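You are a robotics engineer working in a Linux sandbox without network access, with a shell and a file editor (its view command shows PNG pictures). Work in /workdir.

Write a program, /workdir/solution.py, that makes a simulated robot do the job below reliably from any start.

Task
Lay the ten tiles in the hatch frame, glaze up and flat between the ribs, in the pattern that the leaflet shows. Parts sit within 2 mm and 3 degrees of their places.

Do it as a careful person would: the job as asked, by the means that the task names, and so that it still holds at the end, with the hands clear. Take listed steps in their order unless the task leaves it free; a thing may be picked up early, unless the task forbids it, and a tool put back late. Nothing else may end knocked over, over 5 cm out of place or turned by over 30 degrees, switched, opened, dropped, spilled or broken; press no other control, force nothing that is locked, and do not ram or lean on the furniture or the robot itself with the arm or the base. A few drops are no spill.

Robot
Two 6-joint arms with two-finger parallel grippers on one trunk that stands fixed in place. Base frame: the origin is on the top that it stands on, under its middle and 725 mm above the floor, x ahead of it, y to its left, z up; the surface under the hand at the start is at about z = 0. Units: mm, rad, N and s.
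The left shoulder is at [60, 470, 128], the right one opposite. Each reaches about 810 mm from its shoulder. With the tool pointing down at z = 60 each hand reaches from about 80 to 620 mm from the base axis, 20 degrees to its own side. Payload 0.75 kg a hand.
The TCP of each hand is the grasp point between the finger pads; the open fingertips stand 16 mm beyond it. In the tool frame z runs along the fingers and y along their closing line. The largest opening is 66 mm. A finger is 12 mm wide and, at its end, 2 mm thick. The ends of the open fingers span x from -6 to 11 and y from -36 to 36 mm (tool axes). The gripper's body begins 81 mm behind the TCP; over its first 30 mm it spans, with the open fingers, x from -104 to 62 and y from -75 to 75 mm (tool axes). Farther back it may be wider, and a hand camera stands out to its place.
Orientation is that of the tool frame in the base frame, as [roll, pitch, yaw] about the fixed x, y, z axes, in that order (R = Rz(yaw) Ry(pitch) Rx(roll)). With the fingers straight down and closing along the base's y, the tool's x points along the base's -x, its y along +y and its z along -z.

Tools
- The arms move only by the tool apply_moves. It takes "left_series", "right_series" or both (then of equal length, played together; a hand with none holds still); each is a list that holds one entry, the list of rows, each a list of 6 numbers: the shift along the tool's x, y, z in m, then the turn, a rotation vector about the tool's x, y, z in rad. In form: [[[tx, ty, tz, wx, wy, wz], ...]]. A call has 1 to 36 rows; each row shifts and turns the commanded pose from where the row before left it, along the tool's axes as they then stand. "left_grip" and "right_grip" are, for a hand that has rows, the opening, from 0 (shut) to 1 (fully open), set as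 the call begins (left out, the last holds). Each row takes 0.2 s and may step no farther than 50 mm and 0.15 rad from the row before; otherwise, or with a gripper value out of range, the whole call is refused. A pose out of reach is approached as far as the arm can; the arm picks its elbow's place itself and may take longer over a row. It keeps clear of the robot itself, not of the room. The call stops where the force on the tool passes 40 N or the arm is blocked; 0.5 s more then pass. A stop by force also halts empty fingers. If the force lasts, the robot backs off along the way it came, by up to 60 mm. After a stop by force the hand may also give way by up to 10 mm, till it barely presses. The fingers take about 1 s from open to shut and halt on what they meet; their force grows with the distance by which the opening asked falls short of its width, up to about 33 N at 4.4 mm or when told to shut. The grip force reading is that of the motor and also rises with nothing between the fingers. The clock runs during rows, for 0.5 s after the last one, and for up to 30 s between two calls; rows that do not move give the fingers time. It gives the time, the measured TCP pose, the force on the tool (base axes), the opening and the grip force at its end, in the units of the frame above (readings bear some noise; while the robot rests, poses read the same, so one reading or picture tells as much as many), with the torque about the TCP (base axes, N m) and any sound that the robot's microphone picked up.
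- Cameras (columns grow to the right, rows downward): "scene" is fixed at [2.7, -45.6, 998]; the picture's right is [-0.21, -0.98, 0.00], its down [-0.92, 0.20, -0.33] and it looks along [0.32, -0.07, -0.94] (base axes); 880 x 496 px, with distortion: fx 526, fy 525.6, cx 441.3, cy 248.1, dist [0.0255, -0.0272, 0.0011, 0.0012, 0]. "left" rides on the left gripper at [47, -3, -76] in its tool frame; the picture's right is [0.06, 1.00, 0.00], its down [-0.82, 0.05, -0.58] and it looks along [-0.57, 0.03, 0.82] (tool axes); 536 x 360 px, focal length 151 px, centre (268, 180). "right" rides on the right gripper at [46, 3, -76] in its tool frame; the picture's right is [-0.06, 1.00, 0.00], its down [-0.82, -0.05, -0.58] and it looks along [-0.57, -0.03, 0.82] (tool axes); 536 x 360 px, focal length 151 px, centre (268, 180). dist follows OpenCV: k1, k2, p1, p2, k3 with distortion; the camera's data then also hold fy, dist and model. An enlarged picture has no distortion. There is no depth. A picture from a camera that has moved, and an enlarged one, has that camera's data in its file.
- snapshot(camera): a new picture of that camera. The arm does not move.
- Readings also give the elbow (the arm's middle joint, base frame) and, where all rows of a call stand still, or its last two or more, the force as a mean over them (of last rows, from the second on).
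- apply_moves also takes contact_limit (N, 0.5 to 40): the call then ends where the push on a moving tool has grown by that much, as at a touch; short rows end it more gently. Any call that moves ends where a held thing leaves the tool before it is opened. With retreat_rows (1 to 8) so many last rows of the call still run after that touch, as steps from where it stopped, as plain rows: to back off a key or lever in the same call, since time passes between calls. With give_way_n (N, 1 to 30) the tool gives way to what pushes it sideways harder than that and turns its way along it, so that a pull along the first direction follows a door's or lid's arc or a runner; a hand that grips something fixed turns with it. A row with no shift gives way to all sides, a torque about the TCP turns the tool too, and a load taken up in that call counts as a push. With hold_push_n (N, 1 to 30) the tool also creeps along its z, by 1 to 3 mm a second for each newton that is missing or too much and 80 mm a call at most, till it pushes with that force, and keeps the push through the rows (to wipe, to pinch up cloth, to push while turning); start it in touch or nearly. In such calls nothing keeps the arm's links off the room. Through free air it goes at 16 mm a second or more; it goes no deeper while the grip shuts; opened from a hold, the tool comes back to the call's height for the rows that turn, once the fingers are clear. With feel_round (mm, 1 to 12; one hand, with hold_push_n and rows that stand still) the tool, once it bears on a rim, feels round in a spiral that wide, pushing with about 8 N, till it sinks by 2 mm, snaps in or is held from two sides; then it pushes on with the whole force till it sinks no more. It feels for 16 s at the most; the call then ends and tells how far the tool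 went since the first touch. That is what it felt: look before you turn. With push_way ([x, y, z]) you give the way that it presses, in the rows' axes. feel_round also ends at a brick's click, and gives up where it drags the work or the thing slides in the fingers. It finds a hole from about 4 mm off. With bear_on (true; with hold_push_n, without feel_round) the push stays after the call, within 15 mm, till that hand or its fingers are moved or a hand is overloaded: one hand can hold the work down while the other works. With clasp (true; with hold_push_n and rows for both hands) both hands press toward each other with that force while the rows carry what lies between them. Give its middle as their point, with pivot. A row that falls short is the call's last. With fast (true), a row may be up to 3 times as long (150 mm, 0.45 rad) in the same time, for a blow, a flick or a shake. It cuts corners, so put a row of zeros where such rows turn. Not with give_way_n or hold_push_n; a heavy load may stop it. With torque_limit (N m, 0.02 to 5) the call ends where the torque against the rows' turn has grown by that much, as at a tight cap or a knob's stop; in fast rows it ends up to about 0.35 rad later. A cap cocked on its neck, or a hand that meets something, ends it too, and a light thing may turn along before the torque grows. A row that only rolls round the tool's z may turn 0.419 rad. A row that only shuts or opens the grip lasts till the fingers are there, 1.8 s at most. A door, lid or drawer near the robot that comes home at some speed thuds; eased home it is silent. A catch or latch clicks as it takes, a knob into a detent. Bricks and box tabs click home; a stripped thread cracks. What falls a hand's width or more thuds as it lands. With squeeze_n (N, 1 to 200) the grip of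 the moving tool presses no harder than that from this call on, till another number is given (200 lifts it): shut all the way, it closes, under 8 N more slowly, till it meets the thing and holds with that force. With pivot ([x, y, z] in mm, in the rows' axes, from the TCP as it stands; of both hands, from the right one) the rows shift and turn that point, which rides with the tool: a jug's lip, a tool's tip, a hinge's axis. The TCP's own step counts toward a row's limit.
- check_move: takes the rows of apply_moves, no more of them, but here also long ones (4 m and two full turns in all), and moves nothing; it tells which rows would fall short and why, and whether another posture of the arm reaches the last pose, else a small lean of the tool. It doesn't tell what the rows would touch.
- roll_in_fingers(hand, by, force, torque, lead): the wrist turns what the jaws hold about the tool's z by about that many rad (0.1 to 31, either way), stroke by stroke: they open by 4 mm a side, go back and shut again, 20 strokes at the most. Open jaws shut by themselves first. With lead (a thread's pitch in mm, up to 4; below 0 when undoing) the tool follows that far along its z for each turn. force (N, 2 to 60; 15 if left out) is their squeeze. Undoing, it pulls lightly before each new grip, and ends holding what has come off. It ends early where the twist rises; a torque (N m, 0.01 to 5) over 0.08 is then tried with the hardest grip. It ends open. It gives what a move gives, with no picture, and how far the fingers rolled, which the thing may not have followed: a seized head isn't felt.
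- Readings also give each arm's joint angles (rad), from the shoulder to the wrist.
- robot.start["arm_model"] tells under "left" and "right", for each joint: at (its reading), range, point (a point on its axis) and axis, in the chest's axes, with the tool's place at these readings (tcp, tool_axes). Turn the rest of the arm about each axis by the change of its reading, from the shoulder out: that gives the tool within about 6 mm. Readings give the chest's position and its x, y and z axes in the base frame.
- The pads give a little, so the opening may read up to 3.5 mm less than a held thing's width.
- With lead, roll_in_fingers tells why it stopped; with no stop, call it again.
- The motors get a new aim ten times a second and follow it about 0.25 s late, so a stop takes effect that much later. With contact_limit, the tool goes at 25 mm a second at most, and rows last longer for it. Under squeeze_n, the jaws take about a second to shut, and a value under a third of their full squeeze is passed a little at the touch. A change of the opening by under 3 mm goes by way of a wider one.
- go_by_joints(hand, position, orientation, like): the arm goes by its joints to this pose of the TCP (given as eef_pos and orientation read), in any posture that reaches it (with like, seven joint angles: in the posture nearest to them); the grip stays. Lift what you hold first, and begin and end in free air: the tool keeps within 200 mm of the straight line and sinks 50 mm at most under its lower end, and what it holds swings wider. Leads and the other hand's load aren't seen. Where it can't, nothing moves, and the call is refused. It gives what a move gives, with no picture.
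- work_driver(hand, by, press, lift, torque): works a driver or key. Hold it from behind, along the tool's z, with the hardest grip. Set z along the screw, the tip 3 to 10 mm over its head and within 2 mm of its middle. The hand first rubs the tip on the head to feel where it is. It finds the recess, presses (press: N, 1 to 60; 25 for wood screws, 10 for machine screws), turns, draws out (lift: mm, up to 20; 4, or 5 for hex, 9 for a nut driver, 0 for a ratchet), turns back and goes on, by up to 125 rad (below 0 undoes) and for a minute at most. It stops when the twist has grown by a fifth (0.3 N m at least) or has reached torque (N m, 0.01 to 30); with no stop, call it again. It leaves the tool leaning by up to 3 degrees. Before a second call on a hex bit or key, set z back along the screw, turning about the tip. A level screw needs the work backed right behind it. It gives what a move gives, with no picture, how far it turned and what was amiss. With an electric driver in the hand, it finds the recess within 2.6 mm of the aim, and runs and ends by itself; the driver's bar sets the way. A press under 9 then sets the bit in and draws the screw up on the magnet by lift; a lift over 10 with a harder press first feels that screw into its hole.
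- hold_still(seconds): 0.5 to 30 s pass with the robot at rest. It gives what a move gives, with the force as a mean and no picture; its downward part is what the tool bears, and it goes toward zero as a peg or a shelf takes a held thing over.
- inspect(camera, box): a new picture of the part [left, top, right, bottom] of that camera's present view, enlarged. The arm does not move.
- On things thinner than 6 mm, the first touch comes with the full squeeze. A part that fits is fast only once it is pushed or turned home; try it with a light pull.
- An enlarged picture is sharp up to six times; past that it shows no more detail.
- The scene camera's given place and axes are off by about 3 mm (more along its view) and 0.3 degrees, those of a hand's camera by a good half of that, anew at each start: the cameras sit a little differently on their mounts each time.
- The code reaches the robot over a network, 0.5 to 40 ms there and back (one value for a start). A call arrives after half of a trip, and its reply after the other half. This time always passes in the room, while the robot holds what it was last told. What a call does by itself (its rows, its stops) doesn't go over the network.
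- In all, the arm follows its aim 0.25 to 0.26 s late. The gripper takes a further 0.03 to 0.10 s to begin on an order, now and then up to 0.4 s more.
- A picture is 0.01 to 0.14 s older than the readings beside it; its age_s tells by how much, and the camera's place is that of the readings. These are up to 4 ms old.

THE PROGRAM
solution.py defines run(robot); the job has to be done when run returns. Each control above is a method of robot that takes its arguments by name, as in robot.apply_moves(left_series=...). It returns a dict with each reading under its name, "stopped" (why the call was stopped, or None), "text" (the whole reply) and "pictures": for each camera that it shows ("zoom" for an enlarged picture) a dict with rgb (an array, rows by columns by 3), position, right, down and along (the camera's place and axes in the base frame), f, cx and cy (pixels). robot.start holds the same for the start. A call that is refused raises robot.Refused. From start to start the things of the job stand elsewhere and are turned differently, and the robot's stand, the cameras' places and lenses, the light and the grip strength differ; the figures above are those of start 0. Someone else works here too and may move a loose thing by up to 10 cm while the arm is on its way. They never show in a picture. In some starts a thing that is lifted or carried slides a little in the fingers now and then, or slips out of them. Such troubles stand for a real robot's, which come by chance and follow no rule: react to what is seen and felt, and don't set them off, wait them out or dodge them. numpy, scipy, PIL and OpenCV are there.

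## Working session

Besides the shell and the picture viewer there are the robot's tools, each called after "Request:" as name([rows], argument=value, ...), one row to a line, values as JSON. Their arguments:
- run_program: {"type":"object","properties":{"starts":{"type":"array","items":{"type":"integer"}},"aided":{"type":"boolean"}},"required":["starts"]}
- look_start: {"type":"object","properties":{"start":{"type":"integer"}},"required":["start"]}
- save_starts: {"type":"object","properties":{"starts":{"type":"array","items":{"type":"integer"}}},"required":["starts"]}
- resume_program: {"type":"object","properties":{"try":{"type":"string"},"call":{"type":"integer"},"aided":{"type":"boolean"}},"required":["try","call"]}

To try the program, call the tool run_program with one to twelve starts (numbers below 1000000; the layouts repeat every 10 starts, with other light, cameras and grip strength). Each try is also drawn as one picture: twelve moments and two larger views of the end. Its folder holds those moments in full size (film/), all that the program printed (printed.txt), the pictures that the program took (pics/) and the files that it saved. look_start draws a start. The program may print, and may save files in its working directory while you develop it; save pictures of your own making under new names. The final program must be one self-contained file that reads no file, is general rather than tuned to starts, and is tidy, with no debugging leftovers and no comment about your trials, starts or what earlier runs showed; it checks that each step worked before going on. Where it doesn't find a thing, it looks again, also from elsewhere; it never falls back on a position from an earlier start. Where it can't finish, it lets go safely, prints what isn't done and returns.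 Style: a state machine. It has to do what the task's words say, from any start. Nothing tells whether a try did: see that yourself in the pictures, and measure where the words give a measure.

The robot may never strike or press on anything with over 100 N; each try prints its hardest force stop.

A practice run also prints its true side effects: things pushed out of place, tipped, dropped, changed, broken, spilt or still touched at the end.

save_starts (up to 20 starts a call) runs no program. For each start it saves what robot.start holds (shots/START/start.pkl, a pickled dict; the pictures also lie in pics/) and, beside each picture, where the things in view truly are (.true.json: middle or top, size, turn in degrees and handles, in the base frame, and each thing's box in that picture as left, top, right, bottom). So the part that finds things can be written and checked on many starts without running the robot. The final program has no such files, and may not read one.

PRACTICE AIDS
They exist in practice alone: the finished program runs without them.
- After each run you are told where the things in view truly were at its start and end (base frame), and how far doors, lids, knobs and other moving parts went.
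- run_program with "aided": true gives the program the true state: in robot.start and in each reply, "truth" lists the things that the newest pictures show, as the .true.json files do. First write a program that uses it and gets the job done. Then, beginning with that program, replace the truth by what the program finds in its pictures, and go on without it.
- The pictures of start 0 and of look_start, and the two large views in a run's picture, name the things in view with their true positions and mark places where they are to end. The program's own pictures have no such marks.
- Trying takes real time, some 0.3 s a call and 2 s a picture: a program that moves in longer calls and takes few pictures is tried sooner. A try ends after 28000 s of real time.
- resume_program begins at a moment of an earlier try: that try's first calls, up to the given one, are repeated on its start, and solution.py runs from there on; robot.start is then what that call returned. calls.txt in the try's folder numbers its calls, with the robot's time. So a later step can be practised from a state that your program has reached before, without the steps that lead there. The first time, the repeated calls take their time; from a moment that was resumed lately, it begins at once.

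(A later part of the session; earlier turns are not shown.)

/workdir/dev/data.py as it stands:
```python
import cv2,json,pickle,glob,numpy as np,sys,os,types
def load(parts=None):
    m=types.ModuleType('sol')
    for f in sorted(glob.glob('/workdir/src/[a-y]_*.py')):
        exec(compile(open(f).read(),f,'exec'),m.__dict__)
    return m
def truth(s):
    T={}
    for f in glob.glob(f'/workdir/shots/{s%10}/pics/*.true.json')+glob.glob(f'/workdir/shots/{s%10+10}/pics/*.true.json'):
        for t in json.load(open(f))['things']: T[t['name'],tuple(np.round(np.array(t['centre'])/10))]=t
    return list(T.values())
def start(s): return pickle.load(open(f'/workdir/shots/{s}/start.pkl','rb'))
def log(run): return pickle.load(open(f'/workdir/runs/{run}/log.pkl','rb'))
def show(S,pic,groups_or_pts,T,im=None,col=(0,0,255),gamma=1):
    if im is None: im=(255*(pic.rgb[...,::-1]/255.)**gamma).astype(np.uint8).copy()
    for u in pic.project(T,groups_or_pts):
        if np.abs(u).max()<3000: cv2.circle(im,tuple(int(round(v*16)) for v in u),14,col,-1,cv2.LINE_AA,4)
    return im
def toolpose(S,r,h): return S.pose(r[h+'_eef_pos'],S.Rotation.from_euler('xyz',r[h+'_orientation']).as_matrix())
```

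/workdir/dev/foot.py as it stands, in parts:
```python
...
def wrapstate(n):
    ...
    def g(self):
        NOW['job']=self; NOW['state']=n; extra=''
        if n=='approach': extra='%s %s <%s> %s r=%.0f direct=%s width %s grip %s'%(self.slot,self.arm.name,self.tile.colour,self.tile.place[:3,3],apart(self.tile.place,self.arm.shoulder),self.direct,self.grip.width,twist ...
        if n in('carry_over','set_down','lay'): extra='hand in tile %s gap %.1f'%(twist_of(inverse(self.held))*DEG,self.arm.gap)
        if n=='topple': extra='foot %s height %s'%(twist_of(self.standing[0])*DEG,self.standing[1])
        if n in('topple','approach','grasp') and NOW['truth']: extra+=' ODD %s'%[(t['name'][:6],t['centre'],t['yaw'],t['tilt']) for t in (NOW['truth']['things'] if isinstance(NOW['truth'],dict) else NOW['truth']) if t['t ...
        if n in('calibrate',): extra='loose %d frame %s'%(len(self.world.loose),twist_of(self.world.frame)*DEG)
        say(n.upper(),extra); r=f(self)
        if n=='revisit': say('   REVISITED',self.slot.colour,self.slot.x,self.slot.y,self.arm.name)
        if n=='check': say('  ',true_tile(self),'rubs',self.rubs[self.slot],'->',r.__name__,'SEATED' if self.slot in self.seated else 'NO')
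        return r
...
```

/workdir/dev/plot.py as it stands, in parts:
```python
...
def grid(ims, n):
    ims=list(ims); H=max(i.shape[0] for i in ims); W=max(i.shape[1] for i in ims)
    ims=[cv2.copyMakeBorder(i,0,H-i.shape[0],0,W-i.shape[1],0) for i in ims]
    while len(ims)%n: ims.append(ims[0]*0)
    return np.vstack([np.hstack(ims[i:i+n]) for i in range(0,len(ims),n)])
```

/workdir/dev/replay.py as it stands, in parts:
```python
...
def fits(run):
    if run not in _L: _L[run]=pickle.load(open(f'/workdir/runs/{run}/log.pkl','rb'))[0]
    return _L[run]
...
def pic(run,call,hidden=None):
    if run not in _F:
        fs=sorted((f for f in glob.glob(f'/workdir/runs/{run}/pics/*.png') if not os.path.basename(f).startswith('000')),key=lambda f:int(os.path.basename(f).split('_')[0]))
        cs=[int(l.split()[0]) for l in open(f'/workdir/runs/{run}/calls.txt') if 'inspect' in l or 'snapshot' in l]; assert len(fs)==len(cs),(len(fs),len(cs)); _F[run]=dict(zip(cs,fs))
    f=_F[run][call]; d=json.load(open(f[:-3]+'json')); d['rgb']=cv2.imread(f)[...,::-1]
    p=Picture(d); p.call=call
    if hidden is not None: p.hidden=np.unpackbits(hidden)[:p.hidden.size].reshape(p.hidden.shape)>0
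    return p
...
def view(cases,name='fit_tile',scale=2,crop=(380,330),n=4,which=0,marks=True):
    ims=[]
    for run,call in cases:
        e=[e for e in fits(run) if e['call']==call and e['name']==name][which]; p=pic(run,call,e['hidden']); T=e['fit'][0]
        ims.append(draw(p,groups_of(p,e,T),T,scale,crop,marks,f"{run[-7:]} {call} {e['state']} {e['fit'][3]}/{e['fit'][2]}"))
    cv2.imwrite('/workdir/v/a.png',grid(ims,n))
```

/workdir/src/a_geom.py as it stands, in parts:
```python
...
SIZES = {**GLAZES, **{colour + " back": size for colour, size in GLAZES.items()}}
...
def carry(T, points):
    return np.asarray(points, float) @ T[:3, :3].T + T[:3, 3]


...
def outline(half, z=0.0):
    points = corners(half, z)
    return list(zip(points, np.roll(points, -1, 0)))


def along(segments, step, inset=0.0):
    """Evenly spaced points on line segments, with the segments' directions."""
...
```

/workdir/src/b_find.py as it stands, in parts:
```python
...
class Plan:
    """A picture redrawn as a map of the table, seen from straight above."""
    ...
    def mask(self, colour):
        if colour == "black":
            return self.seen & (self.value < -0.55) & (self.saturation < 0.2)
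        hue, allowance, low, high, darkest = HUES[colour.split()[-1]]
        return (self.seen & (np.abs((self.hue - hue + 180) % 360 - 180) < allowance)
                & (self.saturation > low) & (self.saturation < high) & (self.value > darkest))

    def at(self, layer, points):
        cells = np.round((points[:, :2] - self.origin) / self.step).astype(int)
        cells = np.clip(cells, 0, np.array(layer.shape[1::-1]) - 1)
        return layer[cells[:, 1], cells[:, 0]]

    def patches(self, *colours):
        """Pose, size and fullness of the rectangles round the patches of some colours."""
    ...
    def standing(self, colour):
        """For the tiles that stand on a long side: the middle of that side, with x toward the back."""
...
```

Request:
run_program(starts=[53,47], aided=true)

```text
start 53: the program ran to its end; ended at 958 s after 521 calls; force stops 0; side effects: none; picture: runs/015_start53/film.png
truly, at the start (base frame, mm): hatch frame middle [289.0, -176.0, 7.0], turned -110.0 degrees; long tile middle [193.0, -386.0, 5.0], turned 12.0 degrees; long tile middle [473.0, 170.0, 5.0], turned -91.0 degrees; long tile middle [409.0, -482.0, 5.0], turned -116.0 degrees; long tile middle [175.0, 59.0, 5.0], turned 7.0 degrees; square tile middle [297.0, -396.0, 5.0], turned -54.0 degrees; square tile middle [383.0, 164.0, 5.0], turned -82.0 degrees; narrow tile middle [351.0, 34.0, 5.0], turned -53.0 degrees; narrow tile middle [472.0, -252.0, 5.0], turned -10.0 degrees; narrow tile middle [388.0, 274.0, 5.0], turned -24.0 degrees; narrow tile middle [373.0, -588.0, 5.0], turned 11.0 degrees; leaflet middle [660.0, -281.0, 133.0], turned -83.0 degrees
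truly, at the end (base frame, mm): hatch frame middle [289.0, -176.0, 7.0], turned -110.0 degrees; long tile middle [193.0, -386.0, 5.0], turned 12.0 degrees; long tile middle [312.0, -239.0, 13.0], turned 70.0 degrees; long tile middle [409.0, -482.0, 5.0], turned -116.0 degrees; long tile middle [175.0, 59.0, 5.0], turned 7.0 degrees; square tile middle [297.0, -396.0, 5.0], turned -54.0 degrees; square tile middle [272.0, -197.0, 13.0], turned -20.0 degrees; narrow tile middle [351.0, -171.0, 13.0], turned -110.0 degrees; narrow tile middle [219.0, -192.0, 13.0], turned 160.0 degrees; narrow tile middle [326.0, -161.0, 13.0], turned -110.0 degrees; narrow tile middle [227.0, -167.0, 13.0], turned 160.0 degrees
set_down was interrupted: stopped in row 14 (left hand): the held thing left the tool; the commanded pose is now the measured one
grasp was interrupted: stopped in row 5 (right hand): the held thing left the tool; the commanded pose is now the measured one
Not done: no tile was seen seated for cream at (-78, 26), blue at (-26, 0), teal at (-52, -52), cream at (78, -26)

start 47: the program ran to its end; ended at 865 s after 471 calls; force stops 0; side effects: none; picture: runs/015_start47/film.png
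truly, at the start (base frame, mm): hatch frame middle [321.0, -71.0, 7.0], turned -87.0 degrees; long tile middle [296.0, -265.0, 5.0], turned 18.0 degrees; long tile middle [474.0, 254.0, 5.0], turned -105.0 degrees; long tile middle [448.0, -390.0, 5.0], turned -105.0 degrees; long tile middle [237.0, 136.0, 5.0], turned 7.0 degrees; square tile middle [255.0, -359.0, 5.0], turned -80.0 degrees; square tile middle [282.0, 220.0, 5.0], turned -99.0 degrees; narrow tile middle [370.0, 171.0, 5.0], turned -85.0 degrees; narrow tile middle [452.0, -236.0, 5.0], turned -17.0 degrees; narrow tile middle [185.0, 254.0, 5.0], turned -35.0 degrees; narrow tile middle [348.0, -392.0, 5.0], turned -23.0 degrees; leaflet middle [661.0, -113.0, 133.0], turned -96.0 degrees
truly, at the end (base frame, mm): hatch frame middle [321.0, -71.0, 7.0], turned -87.0 degrees; long tile middle [367.0, -120.0, 13.0], turned -87.0 degrees; long tile middle [472.0, 256.0, 5.0], turned -106.0 degrees; long tile middle [448.0, -390.0, 5.0], turned -105.0 degrees; long tile middle [237.0, 136.0, 5.0], turned 7.0 degrees; square tile middle [255.0, -359.0, 5.0], turned -80.0 degrees; square tile middle [314.0, -98.0, 13.0], turned -87.0 degrees; narrow tile middle [376.0, -42.0, 13.0], turned -87.0 degrees; narrow tile middle [349.0, -44.0, 13.0], turned 93.0 degrees; narrow tile middle [263.0, -113.0, 13.0], turned 3.0 degrees; narrow tile middle [261.0, -88.0, 13.0], turned 3.0 degrees
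turn_over was interrupted: out of reach
grasp was interrupted: stopped in row 5 (left hand): the held thing left the tool; the commanded pose is now the measured one
Not done: no tile was seen seated for cream at (-78, 26), blue at (-26, 0), teal at (-52, -52), cream at (78, -26)
```

```bash
cd /workdir/dev; python3 story.py 015_start53 015_start47; grep -hE "SPOIL|TOPPLE|TURN_OVER|ODD \[\(" ../runs/015_start53/log.txt | cut -c1-260
```

```text
== 015_start53 survey@0 spoil@28
29 107s red(-26,39): Al49 g turn_over@44 topple@49 seek_tile@53 Al^49 g blocked@63 turn_over@65 topple@70 seek_tile@74 Ar49 Al49 g down Ar49 g c lay(4) [0.5/0.0] spoil@129
129 281s black(-26,65): Ar49 g turn_over@139 seek_tile@145 Ar49 g c lay(3) [0.5/0.2] spoil@182
183 360s yellow(26,0): Al g turn_over@191 topple@196 seek_tile@199 Al g down STOP@215:slip recover@215 seek_tile@217 Al g down Ar g STOP@253:slip recover@253 seek_tile@255 Ar g c lay(4) [0.3/-0.0] spoil@292
292 543s red(39,-52): Ar49 g topple@306 seek_tile@310 Ar^49 g blocked@320 Ar^23 g down Ar^49 g turn_over@347 topple@352 seek_tile@356 Ar23 g c lay(4) [0.5/0.3] spoil@389
389 708s black(13,-52): Ar49 seek_tile@391 spoil@394 Ar49 g spoil@405 Ar49 seek_tile@408 spoil@411 Ar49 topple@414 seek_tile@418 spoil@421 Ar49 g c lay(3) [1.5/4.2?] rub [1.7/3.0?] rub [0.8/1.0] spoil@467
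468 873s teal(52,52): Al g down Ar g c lay(4) [0.1/0.7]
 521 958 real 1033 cpu 53
== 015_start47 survey@0 spoil@10
11 34s red(-26,39): Al49 seek_tile@13 spoil@16 Ar49 g turn_over@29 topple@34 seek_tile@38 Ar^49 g turn_over@51 recover@51 down Ar^49 g turn_over@67 topple@72 seek_tile@76 Ar23 g c lay(4) [0.5/0.2] spoil@105
105 202s black(-26,65): Ar49 g turn_over@119 seek_tile@124 Al23 g down Ar49 g c lay(2) [0.9/2.0?] rub [0.6/0.4] spoil@174
175 322s yellow(26,0): Al g turn_over@188 topple@193 seek_tile@196 Al^ g STOP@208:slip recover@208 seek_tile@210 Al^ g turn_over@225 topple@230 seek_tile@234 Al g down Ar g c lay(4) [0.5/-0.2] spoil@284
285 532s red(39,-52): Al23 g down Ar23 g c lay(4) [0.3/0.4] spoil@339
339 607s black(13,-52): Ar49 spoil@342 Ar^49 seek_tile@345 Ar49 topple@349 seek_tile@353 Ar49 g c lay(2) [0.7/1.8?] rub [0.3/1.9] spoil@387
388 711s teal(52,52): Al g turn_over@398 topple@403 seek_tile@406 Al^ g turn_over@420 topple@425 seek_tile@428 Ar g c lay(4) [0.7/-0.5]
 471 865 real 925 cpu 49
  28   100 SPOIL flip 0.9848022997646766
  44   125 TURN_OVER 
  49   136 TOPPLE foot [389.2 283.9   0.    0.    0.   67.6] height 23 ODD [('narrow', [399.0, 292.0, 12.0], -20.0, 90)]
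  55   148 APPROACH Slot(colour='red', x=-26, y=39, yaw=0) left <red back> [396.9 312.2   4. ] r=372 direct=False width 49 grip [  0.    3.5   4.5 -24.7 -24.7 -87.5] ODD [('narrow', [404.0, 307.0, 5.0], -20.0, 180)]
  57   154 GRASP  ODD [('narrow', [404.0, 307.0, 5.0], -20.0, 180)]
  65   164 TURN_OVER 
  70   174 TOPPLE foot [404.7 316.5   0.    0.    0.   71.3] height 23 ODD [('narrow', [415.0, 324.0, 12.0], -18.0, 90)]
 129   281 SPOIL stand 0.6640464294291675
 139   295 TURN_OVER 
 147   311 APPROACH Slot(colour='black', x=-26, y=65, yaw=0) right <black> [346.7  29.8   0. ] r=576 direct=True width 49 grip [ 0.  0.  5.  0.  0. 90.] ODD [('narrow', [378.0, -602.0, 12.0], 12.0, 90)]
 150   320 GRASP  ODD [('narrow', [378.0, -602.0, 12.0], 12.0, 90)]
 182   354 SPOIL flip 1.0744622609602579
 183   360 APPROACH Slot(colour='yellow', x=26, y=0, yaw=0) left <yellow> [379.  161.7   0. ] r=444 direct=False width 49 grip [-15.5   0.    4.5   0.  -31.5   0. ] ODD [('narrow', [378.0, -602.0, 12.0], 12.0, 90)]
 185   364 GRASP  ODD [('narrow', [378.0, -602.0, 12.0], 12.0, 90)]
 191   372 TURN_OVER 
 196   384 TOPPLE foot [374.4 187.6   0.    0.    0.   99.9] height 49 ODD [('narrow', [378.0, -602.0, 12.0], 12.0, 90)]
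 201   399 APPROACH Slot(colour='yellow', x=26, y=0, yaw=0) left <yellow> [387.4 176.1   4. ] r=440 direct=False width 49 grip [ 0.  0.  5.  0.  0. 90.] ODD [('narrow', [378.0, -602.0, 12.0], 12.0, 90)]
 203   406 GRASP  ODD [('narrow', [378.0, -602.0, 12.0], 12.0, 90)]
 221   436 APPROACH Slot(colour='yellow', x=26, y=0, yaw=0) left <yellow> [315.2  72.8   4. ] r=472 direct=False width 49 grip [ 0.  0.  5.  0.  0. 90.] ODD [('narrow', [378.0, -602.0, 12.0], 12.0, 90)]
 223   444 GRASP  ODD [('narrow', [378.0, -602.0, 12.0], 12.0, 90)]
 242   471 APPROACH Slot(colour='yellow', x=26, y=0, yaw=0) right <yellow> [280.  15.   0.] r=533 direct=True width 49 grip [  0.   0.   5.   0.   0. 180.] ODD [('narrow', [378.0, -602.0, 12.0], 12.0, 90)]
 244   476 GRASP  ODD [('narrow', [378.0, -602.0, 12.0], 12.0, 90)]
 258   501 APPROACH Slot(colour='yellow', x=26, y=0, yaw=0) right <yellow> [278.   13.8   4. ] r=531 direct=True width 49 grip [  0.   0.   5.   0.   0. 180.] ODD [('narrow', [378.0, -602.0, 12.0], 12.0, 90)]
 260   508 GRASP  ODD [('narrow', [378.0, -602.0, 12.0], 12.0, 90)]
 292   543 SPOIL frame 9.420540062606891
 292   543 APPROACH Slot(colour='red', x=39, y=-52, yaw=1.5707963267948966) right <red> [ 467.  -254.2    0. ] r=461 direct=False width 49 grip [ -0.   -3.5   4.5  24.7 -24.7  87.5] ODD [('narrow', [378.0, -602.0, 12.0], 12.0, 90)]
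 294   546 GRASP  ODD [('narrow', [378.0, -602.0, 12.0], 12.0, 90)]
 306   569 TOPPLE foot [ 248.  -116.5    8.4   -0.    -0.   -99.1] height 23 ODD [('narrow', [248.0, -122.0, 21.0], -10.0, 89), ('narrow', [378.0, -602.0, 12.0], 12.0, 90)]
 312   588 APPROACH Slot(colour='red', x=39, y=-52, yaw=1.5707963267948966) right <red back> [ 242.6 -139.7    4. ] r=377 direct=False width 49 grip [ 0.  0.  5.  0.  0. 90.] ODD [('narrow', [245.0, -138.0, 15.0], -10.0, 175), ('narrow', [378.0, -602.0, 12.0],
 314   597 GRASP  ODD [('narrow', [245.0, -138.0, 15.0], -10.0, 175), ('narrow', [378.0, -602.0, 12.0], 12.0, 90)]
 321   604 APPROACH Slot(colour='red', x=39, y=-52, yaw=1.5707963267948966) right <red back> [ 244.1 -135.9    9.7] r=381 direct=False width 23 grip [0. 0. 5. 0. 0. 0.] ODD [('narrow', [245.0, -138.0, 15.0], -10.0, 175), ('narrow', [378.0, -602.0, 12.0], 12.0,
 323   609 GRASP  ODD [('narrow', [245.0, -138.0, 15.0], -10.0, 175), ('narrow', [378.0, -602.0, 12.0], 12.0, 90)]
 339   637 APPROACH Slot(colour='red', x=39, y=-52, yaw=1.5707963267948966) right <red back> [ 430. -240.    0.] r=436 direct=False width 49 grip [  0.    3.5   4.5 -24.7 -24.7 -87.5] ODD [('narrow', [435.0, -241.0, 5.0], 178.0, 180), ('narrow', [378.0, -602.0
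 341   642 GRASP  ODD [('narrow', [435.0, -241.0, 5.0], 178.0, 180), ('narrow', [378.0, -602.0, 12.0], 12.0, 90)]
 347   650 TURN_OVER 
 352   660 TOPPLE foot [ 434.1 -249.7    0.    -0.    -0.   -90.5] height 23 ODD [('narrow', [435.0, -257.0, 12.0], 179.0, 90), ('narrow', [378.0, -602.0, 12.0], 12.0, 90)]
 358   674 APPROACH Slot(colour='red', x=39, y=-52, yaw=1.5707963267948966) right <red> [ 433.4 -271.7    4. ] r=423 direct=True width 23 grip [0. 0. 5. 0. 0. 0.] ODD [('narrow', [378.0, -602.0, 12.0], 12.0, 90)]
 360   676 GRASP  ODD [('narrow', [378.0, -602.0, 12.0], 12.0, 90)]
 389   708 SPOIL flip 0.709116837559955
 389   708 APPROACH Slot(colour='black', x=13, y=-52, yaw=1.5707963267948966) right <black> [ 376.3 -603.2    0. ] r=343 direct=False width 49 grip [  0.    3.5   4.5 -24.7 -24.7 -87.5] ODD [('narrow', [378.0, -602.0, 12.0], 12.0, 90)]
 394   726 SPOIL flip 0.7158474750664575
 394   726 APPROACH Slot(colour='black', x=13, y=-52, yaw=1.5707963267948966) right <black> [ 380.3 -608.2    4. ] r=349 direct=False width 49 grip [ -0.   -3.5   4.5  24.7 -24.7  87.5] ODD [('narrow', [378.0, -602.0, 12.0], 12.0, 90)]
 396   732 GRASP  ODD [('narrow', [378.0, -602.0, 12.0], 12.0, 90)]
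 405   745 SPOIL flip 0.7783352931022717
 405   745 APPROACH Slot(colour='black', x=13, y=-52, yaw=1.5707963267948966) right <black> [ 383.  -607.3   -0.9] r=351 direct=False width 49 grip [  0.    3.5   4.5 -24.7 -24.7 -87.5] ODD [('narrow', [403.0, -593.0, 12.0], 18.0, 90)]
 411   767 SPOIL flip 1.0381698462334588
 411   767 APPROACH Slot(colour='black', x=13, y=-52, yaw=1.5707963267948966) right <black> [ 403.5 -597.3    4. ] r=366 direct=False width 49 grip [  0.    3.5   4.5 -24.7 -24.7 -87.5] ODD [('narrow', [403.0, -593.0, 12.0], 18.0, 90)]
 414   779 TOPPLE foot [ 406.6 -594.3    0.     0.     0.   108.4] height 23 ODD [('narrow', [403.0, -593.0, 12.0], 18.0, 90)]
 421   800 SPOIL flip 1.9852172909745291
 467   868 SPOIL flip 60
```

View /workdir/runs/015_start53/film.png

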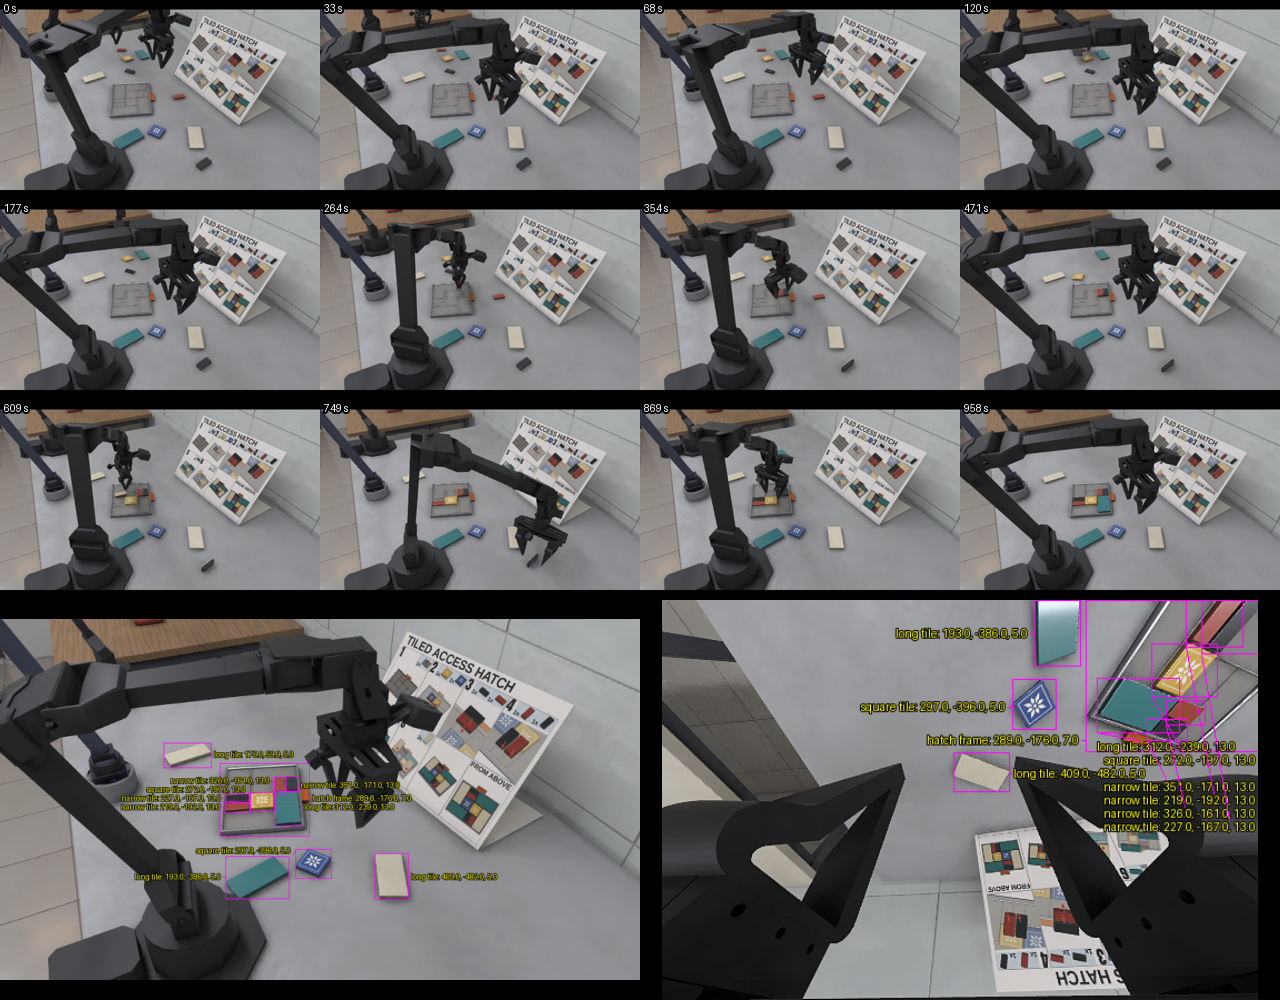

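```bash
cd /workdir/dev
awk '$1>=188 && $1<=201' ../runs/015_start53/log.txt | cut -c1-200; awk '$1>=389 && $1<=421' ../runs/015_start53/log.txt | grep -v drive | cut -c1-150; echo; awk '$1>=339 && $1<=356' ../runs/015_start47/log.txt | grep -v drive | cut -c1-250;  awk '$1>=10 && $1<=17 || $1>=48 && $1<=54' ../runs/015_start47/log.txt | cut -c1-250
cat > t.py <<'E'
from replay import *
ims=[]
for r,cs in (('015_start53',(391,396,408,414)),('015_start47',(342,345,349,13))):
  for c in cs:
    p=pic(r,c); im=p.rgb[...,::-1].astype(np.uint8); im=cv2.resize(im,(480,322)); cv2.putText(im,r[-2:]+' %d'%c,(3,13),0,.5,(255,0,255)); ims.append(im)
cv2.imwrite('/workdir/v/a.png',grid(ims,3))
E
python3 t.py
```

```text
 188   368       drive l [ -1.    0.7 -13.9] miss [0.3 0.6 0. ] at [381.7 149.    5.1] gap 65.7
 189   368     tile 138/138 moved [-0.2  0.2 -0.  -0.5 -0.3 -0.1]
 191   372       drive l [ 0.4  0.1 39.8] miss [-0.5 -0.4 -0.5] at [380.8 148.8  44.8] gap 48.0
 191   372 TURN_OVER 
 192   378       drive l [11.3 59.  31.4] miss [ 1.3  0.9 -1.2] at [374.  198.3  67. ] gap 48.0
 193   380       drive l [ -0.9  -0.4 -21.7] miss [-2.3 -1.2  2. ] at [370.4 196.5  48. ] gap 48.0
 194   382       drive l [  2.5   1.4 -13.4] miss [ 1.3 -0.6  7.2] at [373.9 196.8  42.1] gap 48.2
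 196   384       drive l [-0.5 -0.5 26. ] miss [-0.2  0.7 -1.1] at [374.5 197.8  64.7] gap 62.9
 196   384 TOPPLE foot [374.4 187.6   0.    0.    0.   99.9] height 49 ODD [('narrow', [378.0, -602.0, 12.0], 12.0, 90)]
 197   390       drive l [-14.5 -42.6  -0.5] miss [ 0.6  0.9 -7.6] at [378.4 168.9  60.5] gap 0.0
 198   391       drive l [ -0.2  -0.7 -17.4] miss [-0.9 -1.7  1.4] at [376.9 166.3  44.4] gap 0.0
 198   391      settle [ 0.9  1.6 -1.4  0.1  0.1  0.3] -> [ 0.9  1.6 -1.4  0.1  0.1  0.3]
 199   394       drive l [-7.2 45.6 -1.6] miss [ 0.8  0.  -0.5] at [370.9 212.2  42.5] gap 0.0
 199   394 SEEK_TILE 
 200   399       drive l [-38.6  13.7 107.4] miss [ 0.5 -0.7  0.1] at [334.4 227.1 150.1] gap 66.2
 201   399 CHOOSE 
 201   399 APPROACH Slot(colour='yellow', x=26, y=0, yaw=0) left <yellow> [387.4 176.1   4. ] r=440 direct=False width 49 grip [ 0.  0.  5.  0.  0. 90.] ODD [('narrow', [378.0, -602.0, 12.0], 12.0, 90
 389   708    TRUE red tilt 0 z [8.0, 18.0] at [0.2 0. ] rubs 0 -> choose SEATED
 389   708 SPOIL flip 0.709116837559955
 389   708 APPROACH Slot(colour='black', x=13, y=-52, yaw=1.5707963267948966) right <black> [ 376.3 -603.2    0. ] r=343 direct=False width 49 grip [ 
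 391   713     tile 15/36 moved [ 2.4  2.3 -0.2  0.  -0.  -8.3]
 391   713     tile 17/36 moved [ 2.4  5.5 -0.1  0.  -0.  -0.1]
 391   713     tile 13/24 moved [ 2.4 -5.4  0.4 -0.  -0.  -3.2]
 391   713 SEEK_TILE 
 394   726 SPOIL flip 0.7158474750664575
 394   726 APPROACH Slot(colour='black', x=13, y=-52, yaw=1.5707963267948966) right <black> [ 380.3 -608.2    4. ] r=349 direct=False width 49 grip [ 
 396   732     tile 24/37 moved [ 1.2 -1.4  0.3  0.   0.  -8.7]
 396   732     tile 25/37 moved [-1.5 -1.1 -1.   0.4  4.7 -8.1]
 396   732     tile 21/40 moved [-2.7 -1.4 -0.3  1.7  2.5 -8.5]
 396   732     tile 24/42 moved [-2.1 -1.9 -1.9  0.9  5.9 -7.9]
 396   732     tile 22/37 moved [ 1.7 -2.6  0.1  0.   0.  -8.8]
 396   732     tile 24/38 moved [ 0.6 -2.4 -1.1  1.   5.1 -8. ]
 396   732     tile 21/40 moved [-0.7 -2.6 -0.4  2.2  2.7 -8.5]
 396   732     tile 24/42 moved [-0.2 -3.1 -1.9  1.3  6.1 -7.9]
 396   732 GRASP  ODD [('narrow', [378.0, -602.0, 12.0], 12.0, 90)]
 398   734     tile 25/34 moved [-1.2  1.4 -0.5  0.   0.  -0.4]
 399   736      settle [ 0.3  2.7 -1.6  0.1 -0.  -0.3] -> [ 0.2  0.6 -0.1 -0.9 -0.3 -0.1]
 400   736     tile 26/34 moved [-0.3 -0.3 -0.2  0.  -0.  -0.2]
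 402   738     tile 30/40 moved [ 0.7  0.9 -0.4  0.   0.   0. ]
 405   745 SPOIL flip 0.7783352931022717
 405   745 APPROACH Slot(colour='black', x=13, y=-52, yaw=1.5707963267948966) right <black> [ 383.  -607.3   -0.9] r=351 direct=False width 49 grip [ 
 408   753     tile 12/29 moved [-1.2  3.6 -0.2  0.   0.  10.5]
 408   753     tile 10/26 moved [-1.7  3.3 -2.7 -1.8  2.4 10.3]
 408   753     tile 13/30 moved [-1.4  4.1  0.5 -1.8  0.9 10.5]
 408   753     tile 12/31 moved [-0.2  4.2 -3.  -2.3  3.2 10.2]
 408   753     tile 9/37 moved [ 4.1 -1.6  0.1 -0.  -0.   4.7]
 408   753     tile 8/37 moved [ 1.5 -1.  -0.8  1.8  1.   1.9]
 408   753     tile 6/40 moved [ 1.   0.5 -0.5 -0.7  2.   2.7]
 408   753     tile 5/43 moved [-0.6 -0.4 -0.5  0.8  0.  -1.8]
 408   753     tile 6/25 moved [ 7.1 -2.9  0.2 -0.  -0.   2.5]
 408   753     tile 16/40 moved [ 4.9 -3.4  1.5 -0.   3.5  4.3]
 408   753     tile 13/28 moved [ 0.7 -3.7  0.2  5.3  0.7  0.6]
 408   753     tile 15/43 moved [ 0.7 -0.3 -2.6  1.6  0.7  3.8]
 408   753 SEEK_TILE 
 411   767 SPOIL flip 1.0381698462334588
 411   767 APPROACH Slot(colour='black', x=13, y=-52, yaw=1.5707963267948966) right <black> [ 403.5 -597.3    4. ] r=366 direct=False width 49 grip [ 
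 414   779     tile 18/36 moved [ 1.1  5.7 -0.1  0.  -0.  -3.2]
 414   779     tile 8/37 moved [ 2.1 -2.1  0.1 -0.   0.   3.9]
 414   779 TOPPLE foot [ 406.6 -594.3    0.     0.     0.   108.4] height 23 ODD [('narrow', [403.0, -593.0, 12.0], 18.0, 90)]
 416   784      settle [-1.7 -0.5 -0.6 -0.2  0.2  0. ] -> [-1.7 -0.5 -0.6 -0.2  0.2  0. ]
 418   788 SEEK_TILE 
 421   800 SPOIL flip 1.9852172909745291
 421   800 CHOOSE 
 421   800 APPROACH Slot(colour='black', x=13, y=-52, yaw=1.5707963267948966) right <black> [ 399.3 -578.9    4. ] r=356 direct=True width 49 grip [ 0

 339   607    TRUE red tilt 0 z [8.0, 18.0] at [0.4 0.1] rubs 0 -> choose SEATED
 339   607 SPOIL flip 0.8967962031391175
 339   607 APPROACH Slot(colour='black', x=13, y=-52, yaw=1.5707963267948966) right <black> [ 362. -381.    0.] r=315 direct=False width 49 grip [  0.    3.5   4.5 -24.7 -24.7 -87.5] ODD [('narrow', [358.0, -374.0, 12.0], -23.0, 90)]
 342   619     tile 15/26 moved [-1.3  0.6  0.1 -0.   0.   1. ]
 342   619     tile 17/35 moved [ 0.9  1.3 -0.   0.   0.   4.7]
 342   619     tile 20/23 moved [-3.2 -1.4  0.4 -0.1 -0.  -6.3]
 342   619     tile 20/23 moved [-1.3 -0.3  1.8 -2.  -2.  -5. ]
 342   619     tile 22/24 moved [-1.5 -0.4  0.8 -4.1 -5.1 -3.1]
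 342   619     tile 22/25 moved [-0.2 -0.1  0.4 -3.4 -4.1 -3.7]
 342   619     tile 0/24 moved [0. 0. 0. 0. 0. 0.]
 342   619 SPOIL flip 60
 342   619 CHOOSE 
 342   619 APPROACH Slot(colour='black', x=13, y=-52, yaw=1.5707963267948966) right <black back> [ 468.2 -341.6    0.2] r=428 direct=False width 49 grip [ 0.  0.  5.  0.  0. 90.] ODD [('narrow', [358.0, -374.0, 12.0], -23.0, 90)]
 345   630     tile 28/30 moved [ 3.8  1.4  0.7  0.  -0.  -0.1]
 345   630     tile 28/30 moved [ 3.7  0.7 -3.7 -0.1  0.1 -0.1]
 345   630     tile 28/44 moved [  3.6  -0.4 -10.4  -0.6   1.1  -0.3]
 345   630     tile 23/51 moved [ 0.   2.5 -0.4 -1.  -0.1 -0.2]
 345   630     tile 26/32 moved [ 3.9  0.  -0.4 -0.  -0.   0. ]
 345   630     tile 29/34 moved [ 3.5  1.2  2.   1.6 -0.8  0.3]
 345   630     tile 26/36 moved [ 2.3  1.2  0.3  0.3  0.1 -0. ]
 345   630     tile 24/50 moved [ 1.4  1.  -2.6  0.2  0.2 -0.1]
 345   630 SEEK_TILE 
 347   636 CHOOSE 
 347   636 APPROACH Slot(colour='black', x=13, y=-52, yaw=1.5707963267948966) right <black> [ 364.2 -366.1    4. ] r=322 direct=True width 49 grip [ 0.  0.  5.  0.  0. 90.] ODD [('narrow', [358.0, -374.0, 12.0], -23.0, 90)]
 349   642     tile 18/43 moved [ 2.2  2.4 -0.1 -0.  -0.  -1. ]
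 349   642     tile 23/44 moved [-4.   3.2  0.1  0.   0.   8. ]
 349   642 TOPPLE foot [ 367.9 -359.7    0.    -0.    -0.  -111.8] height 23 ODD [('narrow', [358.0, -374.0, 12.0], -23.0, 90)]
 351   645      settle [ 0.2 -1.   0.5  0.1 -0.2 -0.4] -> [ 0.2 -1.   0.5  0.1 -0.2 -0.4]
 353   648 SEEK_TILE 
 356   658 CHOOSE 
 356   658 APPROACH Slot(colour='black', x=13, y=-52, yaw=1.5707963267948966) right <black> [ 357.9 -378.7    4. ] r=312 direct=True width 49 grip [ 0.  0.  5.  0.  0. 90.] ODD []
  10    27     frame 206/281 moved [-1.2  8.5 -4.5 -0.3 -5.1  4.1]
  10    27     frame 279/280 moved [-0.7 -1.7  8.1  1.6  0.7  0.2]
  10    27 SPOIL flip 1.0981692928406526
  11    34       drive r [ -34.1 -425.1  113.9] miss [-2.6  1.5  0.2] at [ 297.4 -515.6  220.1] gap 66.0
  11    34 APPROACH Slot(colour='red', x=-26, y=39, yaw=0) left <red> [184.9 247.9   0. ] r=255 direct=False width 49 grip [  0.    3.5   4.5 -24.7 -24.7 -87.5] ODD []
  12    41       drive l [-107.  -289.2 -156.7] miss [-2.2  3.1 -1.5] at [180.6 248.   57.7] gap 66.0
  13    41     tile 8/8 moved [ 3.4  0.4 -0.5 -0.  -0.1 -3.4]
  13    41     tile 12/34 moved [-1.6 -1.1 -1.7 -0.  -0.2 -3. ]
  13    41     tile 12/34 moved [-1.6 -1.1 -1.7 -0.  -0.2 -3. ]
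  13    41 SEEK_TILE 
  15    51       drive l [ 4.2 44.6 89. ] miss [ 2.2 -0.   1.7] at [186.7 282.7 151.7] gap 66.0
  16    51 SPOIL flip 45.68067903033692
  17    59       drive l [104.  241.2  68.4] miss [ 0.1  0.2 -0.4] at [300.1 517.1 219.6] gap 66.0
  17    59 APPROACH Slot(colour='red', x=-26, y=39, yaw=0) right <red> [ 454.6 -241.5    0. ] r=456 direct=False width 49 grip [ -0.   -3.5   4.5  24.7 -24.7  87.5] ODD []
  48   117       drive r [ -0.6   1.3 -13.5] miss [0.3 0.8 0.5] at [ 445.4 -262.7    5.4] gap 65.9
  49   117     tile 52/52 moved [-0.4 -0.2  0.3  0.2 -0.1 -0. ]
  51   121       drive r [ 1.4 -2.2 38.7] miss [ 1.5  0.1 -1.5] at [ 447.5 -262.5   43.9] gap 47.6
  51   121 TURN_OVER 
  51   121 RECOVER 
  52   122 SET_DOWN hand in tile [  0.    2.5   5.2 -24.9 -24.9 -87.5] gap 47.6
  53   127       drive r [-247.8    8.9   11.4] miss [-0.2  1.2  1.4] at [ 191.8 -240.    52.1] gap 47.6
  54   127     tile 36/36 moved [ 0.1 -0.4  0.4  0.1 -0.  -0.1]
  54   127     tile 35/35 moved [ 0.1 -0.2  0.8  1.3 -0.  -0.1]
```

View /workdir/v/a.png

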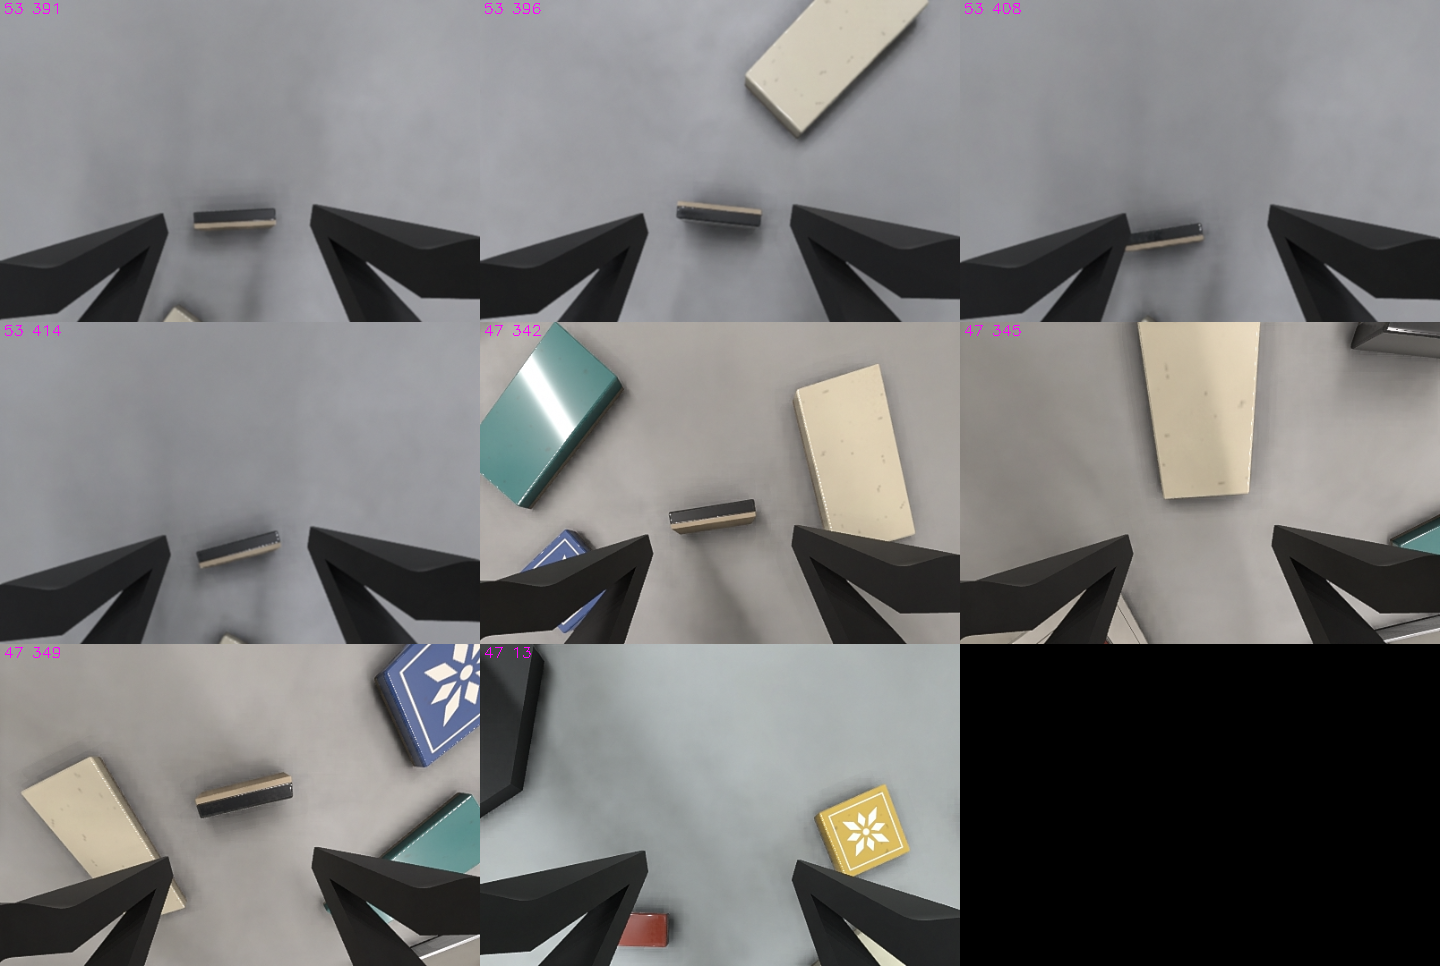

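```bash
cd /workdir/dev; cat > t.py <<'E'
from replay import *
ims=[]
def entry(r,c): return [e for e in fits(r) if e['call']==c][0]
for r,cs in (('015_start53',(391,396,408,414,57,314,341)),('015_start47',(342,345,349,40,199,408))):
  for c in cs:
    c=min((e['call'] for e in fits(r) if e['state']=='approach'),key=lambda k:abs(k-c))
    e=entry(r,c); p=pic(r,c,e['hidden']); T=e['camera']@e['args'][1]; x,y,z=T[:3,3]
    pl=Plan(p,e['camera'],(x-200,x+200,y-200,y+200),1.5,10); col=e['args'][0].split()[0]
    print(r,c,e['args'][0],[(a[:2,3]-T[:2,3],b,round(f,2)) for a,b,f in pl.patches(col,'back')],len(pl.standing(col)))
    rgb=np.clip(np.exp(pl.log)*150,0,255).astype(np.uint8)[...,::-1]*pl.seen[...,None]
    m=np.dstack([pl.mask(col),pl.mask('back'),~pl.seen]).astype(np.uint8)*255
    im=cv2.resize(np.hstack([rgb[73:193,73:193],m[73:193,73:193]]),None,fx=2,fy=2,interpolation=0); cv2.putText(im,r[-2:]+' %d'%c,(3,13),0,.5,(255,0,255)); ims.append(im)
cv2.imwrite('/workdir/v/a.png',grid(ims,3))
E
python3 t.py
```

```text
015_start53 391 black [(array([19. , 64.8]), array([19.5, 12. ]), 0.7), (array([-0.3,  1.2]), array([52. , 21.9]), 0.8)] 0
015_start53 396 black [(array([ 24.8, 118.6]), array([103.4,  56.7]), 0.73), (array([-2. ,  0.7]), array([53.1, 23.7]), 0.76)] 0
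015_start53 408 black [(array([-2.5,  0.7]), array([49.3, 22.7]), 0.74)] 0
015_start53 414 black [(array([-1. ,  2.1]), array([52.1, 19.2]), 0.78)] 1
015_start53 57 red back [(array([ 0.2, -0.5]), array([49.4, 23.8]), 0.92)] 0
015_start53 314 red back [(array([ 0.6, -0.5]), array([53.3, 26.3]), 0.91), (array([ 84.3, -22.8]), array([53.7, 29.5]), 0.92)] 0
015_start53 341 red back [(array([0.2, 1. ]), array([48. , 22.5]), 1.0)] 0
015_start47 342 black [(array([-54.1,  81.5]), array([96.8,  7.9]), 0.66), (array([-0.5,  0.5]), array([55.5, 22.1]), 0.76), (array([ 86.5, -13.1]), array([105.2,  56.4]), 0.77)] 0
015_start47 345 black back [(array([-121. ,   71.1]), array([29.1, 13.2]), 0.41), (array([-93.4, -25. ]), array([41.8, 11.9]), 0.76)] 0
015_start47 349 black [(array([79.8, 27.3]), array([18., 12.]), 0.67), (array([-0.9, -0.7]), array([54.4, 17.1]), 0.79), (array([-79. ,   9.3]), array([51.2, 11. ]), 0.36), (array([ 80.1, -37.1]), array([56.4, 52.5]), 0.91)] 1
015_start47 43 red back [(array([-0.3,  1. ]), array([49.2, 24.1]), 0.9)] 0
015_start47 202 yellow back [(array([0. , 0.4]), array([50.3, 49.1]), 0.93)] 0
015_start47 411 teal back [(array([-0.5,  1.5]), array([103.1,  49.5]), 0.95)] 0
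```

View /workdir/v/a.png

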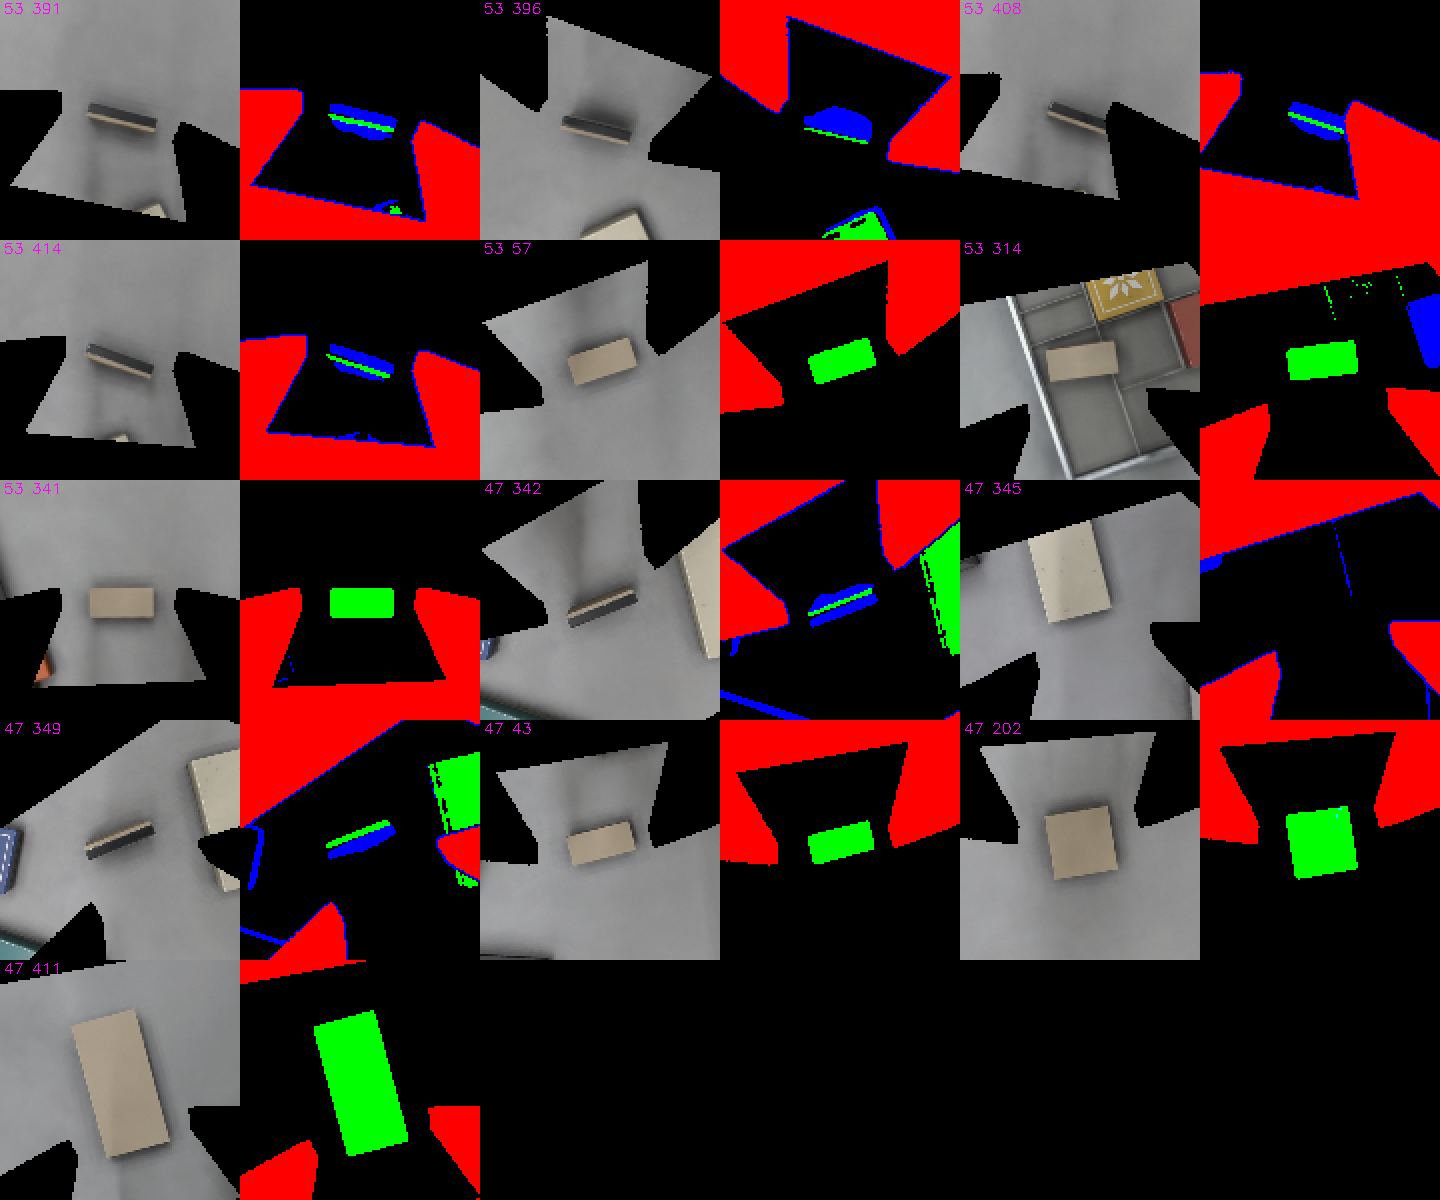

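```bash
cd /workdir/dev; cat > t.py <<'E'
from replay import *
def stats(pl,place,half):
    x,y=np.meshgrid(np.linspace(-half[0],half[0],15),np.linspace(-half[1],half[1],9)); P=carry(place,np.c_[x.ravel(),y.ravel(),0*x.ravel()]); P=P[pl.at(pl.seen,P)]
    ring=carry(place,along(outline(np.array(half)+25),5)[0]); ring=ring[pl.at(pl.seen,ring)]
    return 'hue %.0f sat %.3f..%.3f val %.2f (ring %.2f)'%(np.median(pl.at(pl.hue,P)),*np.percentile(pl.at(pl.saturation,P),[15,85]),np.median(pl.at(pl.value,P)),np.median(pl.at(pl.value,ring)))
for r in ('015_start53','015_start47','014_start53','014_start38'):
    done=set()
    for e in fits(r):
        if e['name']=='fit_tile' and e['state']=='approach' and ('back' in e['args'][0] or e['args'][0]=='cream') and e['fit'][3]>.85*e['fit'][2] and e['call'] not in done:
            done.add(e['call']); p=pic(r,e['call'],e['hidden']); T=e['camera']@e['fit'][0]; x,y,z=T[:3,3]
            pl=Plan(p,e['camera'],(x-200,x+200,y-200,y+200),1.5,z+10)
            print(r,e['call'],e['args'][0],stats(pl,T,np.array(SIZES[e['args'][0]])/2-4))
E
python3 t.py
```

```text
015_start53 57 red back hue -60 sat 0.169..0.181 val -0.06 (ring -0.07)
015_start53 314 red back hue -65 sat 0.152..0.163 val -0.05 (ring -0.30)
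015_start53 323 red back hue -54 sat 0.130..0.133 val 0.20 (ring -0.08)
015_start53 341 red back hue -60 sat 0.174..0.179 val -0.06 (ring -0.07)
015_start47 43 red back hue -58 sat 0.160..0.172 val -0.01 (ring -0.04)
015_start47 61 red back hue -58 sat 0.158..0.161 val -0.00 (ring -0.04)
015_start47 202 yellow back hue -61 sat 0.181..0.186 val -0.14 (ring -0.10)
015_start47 217 yellow back hue -62 sat 0.174..0.184 val -0.12 (ring -0.14)
015_start47 342 black back hue -69 sat 0.112..0.117 val 0.21 (ring -0.01)
015_start47 345 black back hue -68 sat 0.097..0.105 val 0.05 (ring -0.05)
015_start47 411 teal back hue -59 sat 0.149..0.158 val -0.01 (ring -0.03)
014_start53 849 cream hue -68 sat 0.100..0.111 val 0.09 (ring -0.10)
014_start53 877 cream hue -74 sat 0.106..0.132 val 0.10 (ring -0.04)
014_start53 901 cream hue -68 sat 0.050..0.098 val 0.07 (ring -0.13)
014_start53 925 cream hue -74 sat 0.074..0.100 val 0.14 (ring -0.34)
014_start53 927 cream hue -73 sat 0.087..0.114 val 0.19 (ring -0.37)
014_start38 407 cream hue -71 sat 0.107..0.122 val 0.17 (ring -0.22)
014_start38 429 cream hue -73 sat 0.110..0.119 val 0.15 (ring -0.05)
014_start38 449 cream hue -72 sat 0.082..0.090 val 0.14 (ring -0.18)
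014_start38 451 cream hue -64 sat 0.098..0.104 val 0.21 (ring -0.21)
014_start38 489 cream hue -70 sat 0.103..0.112 val 0.07 (ring -0.10)
```

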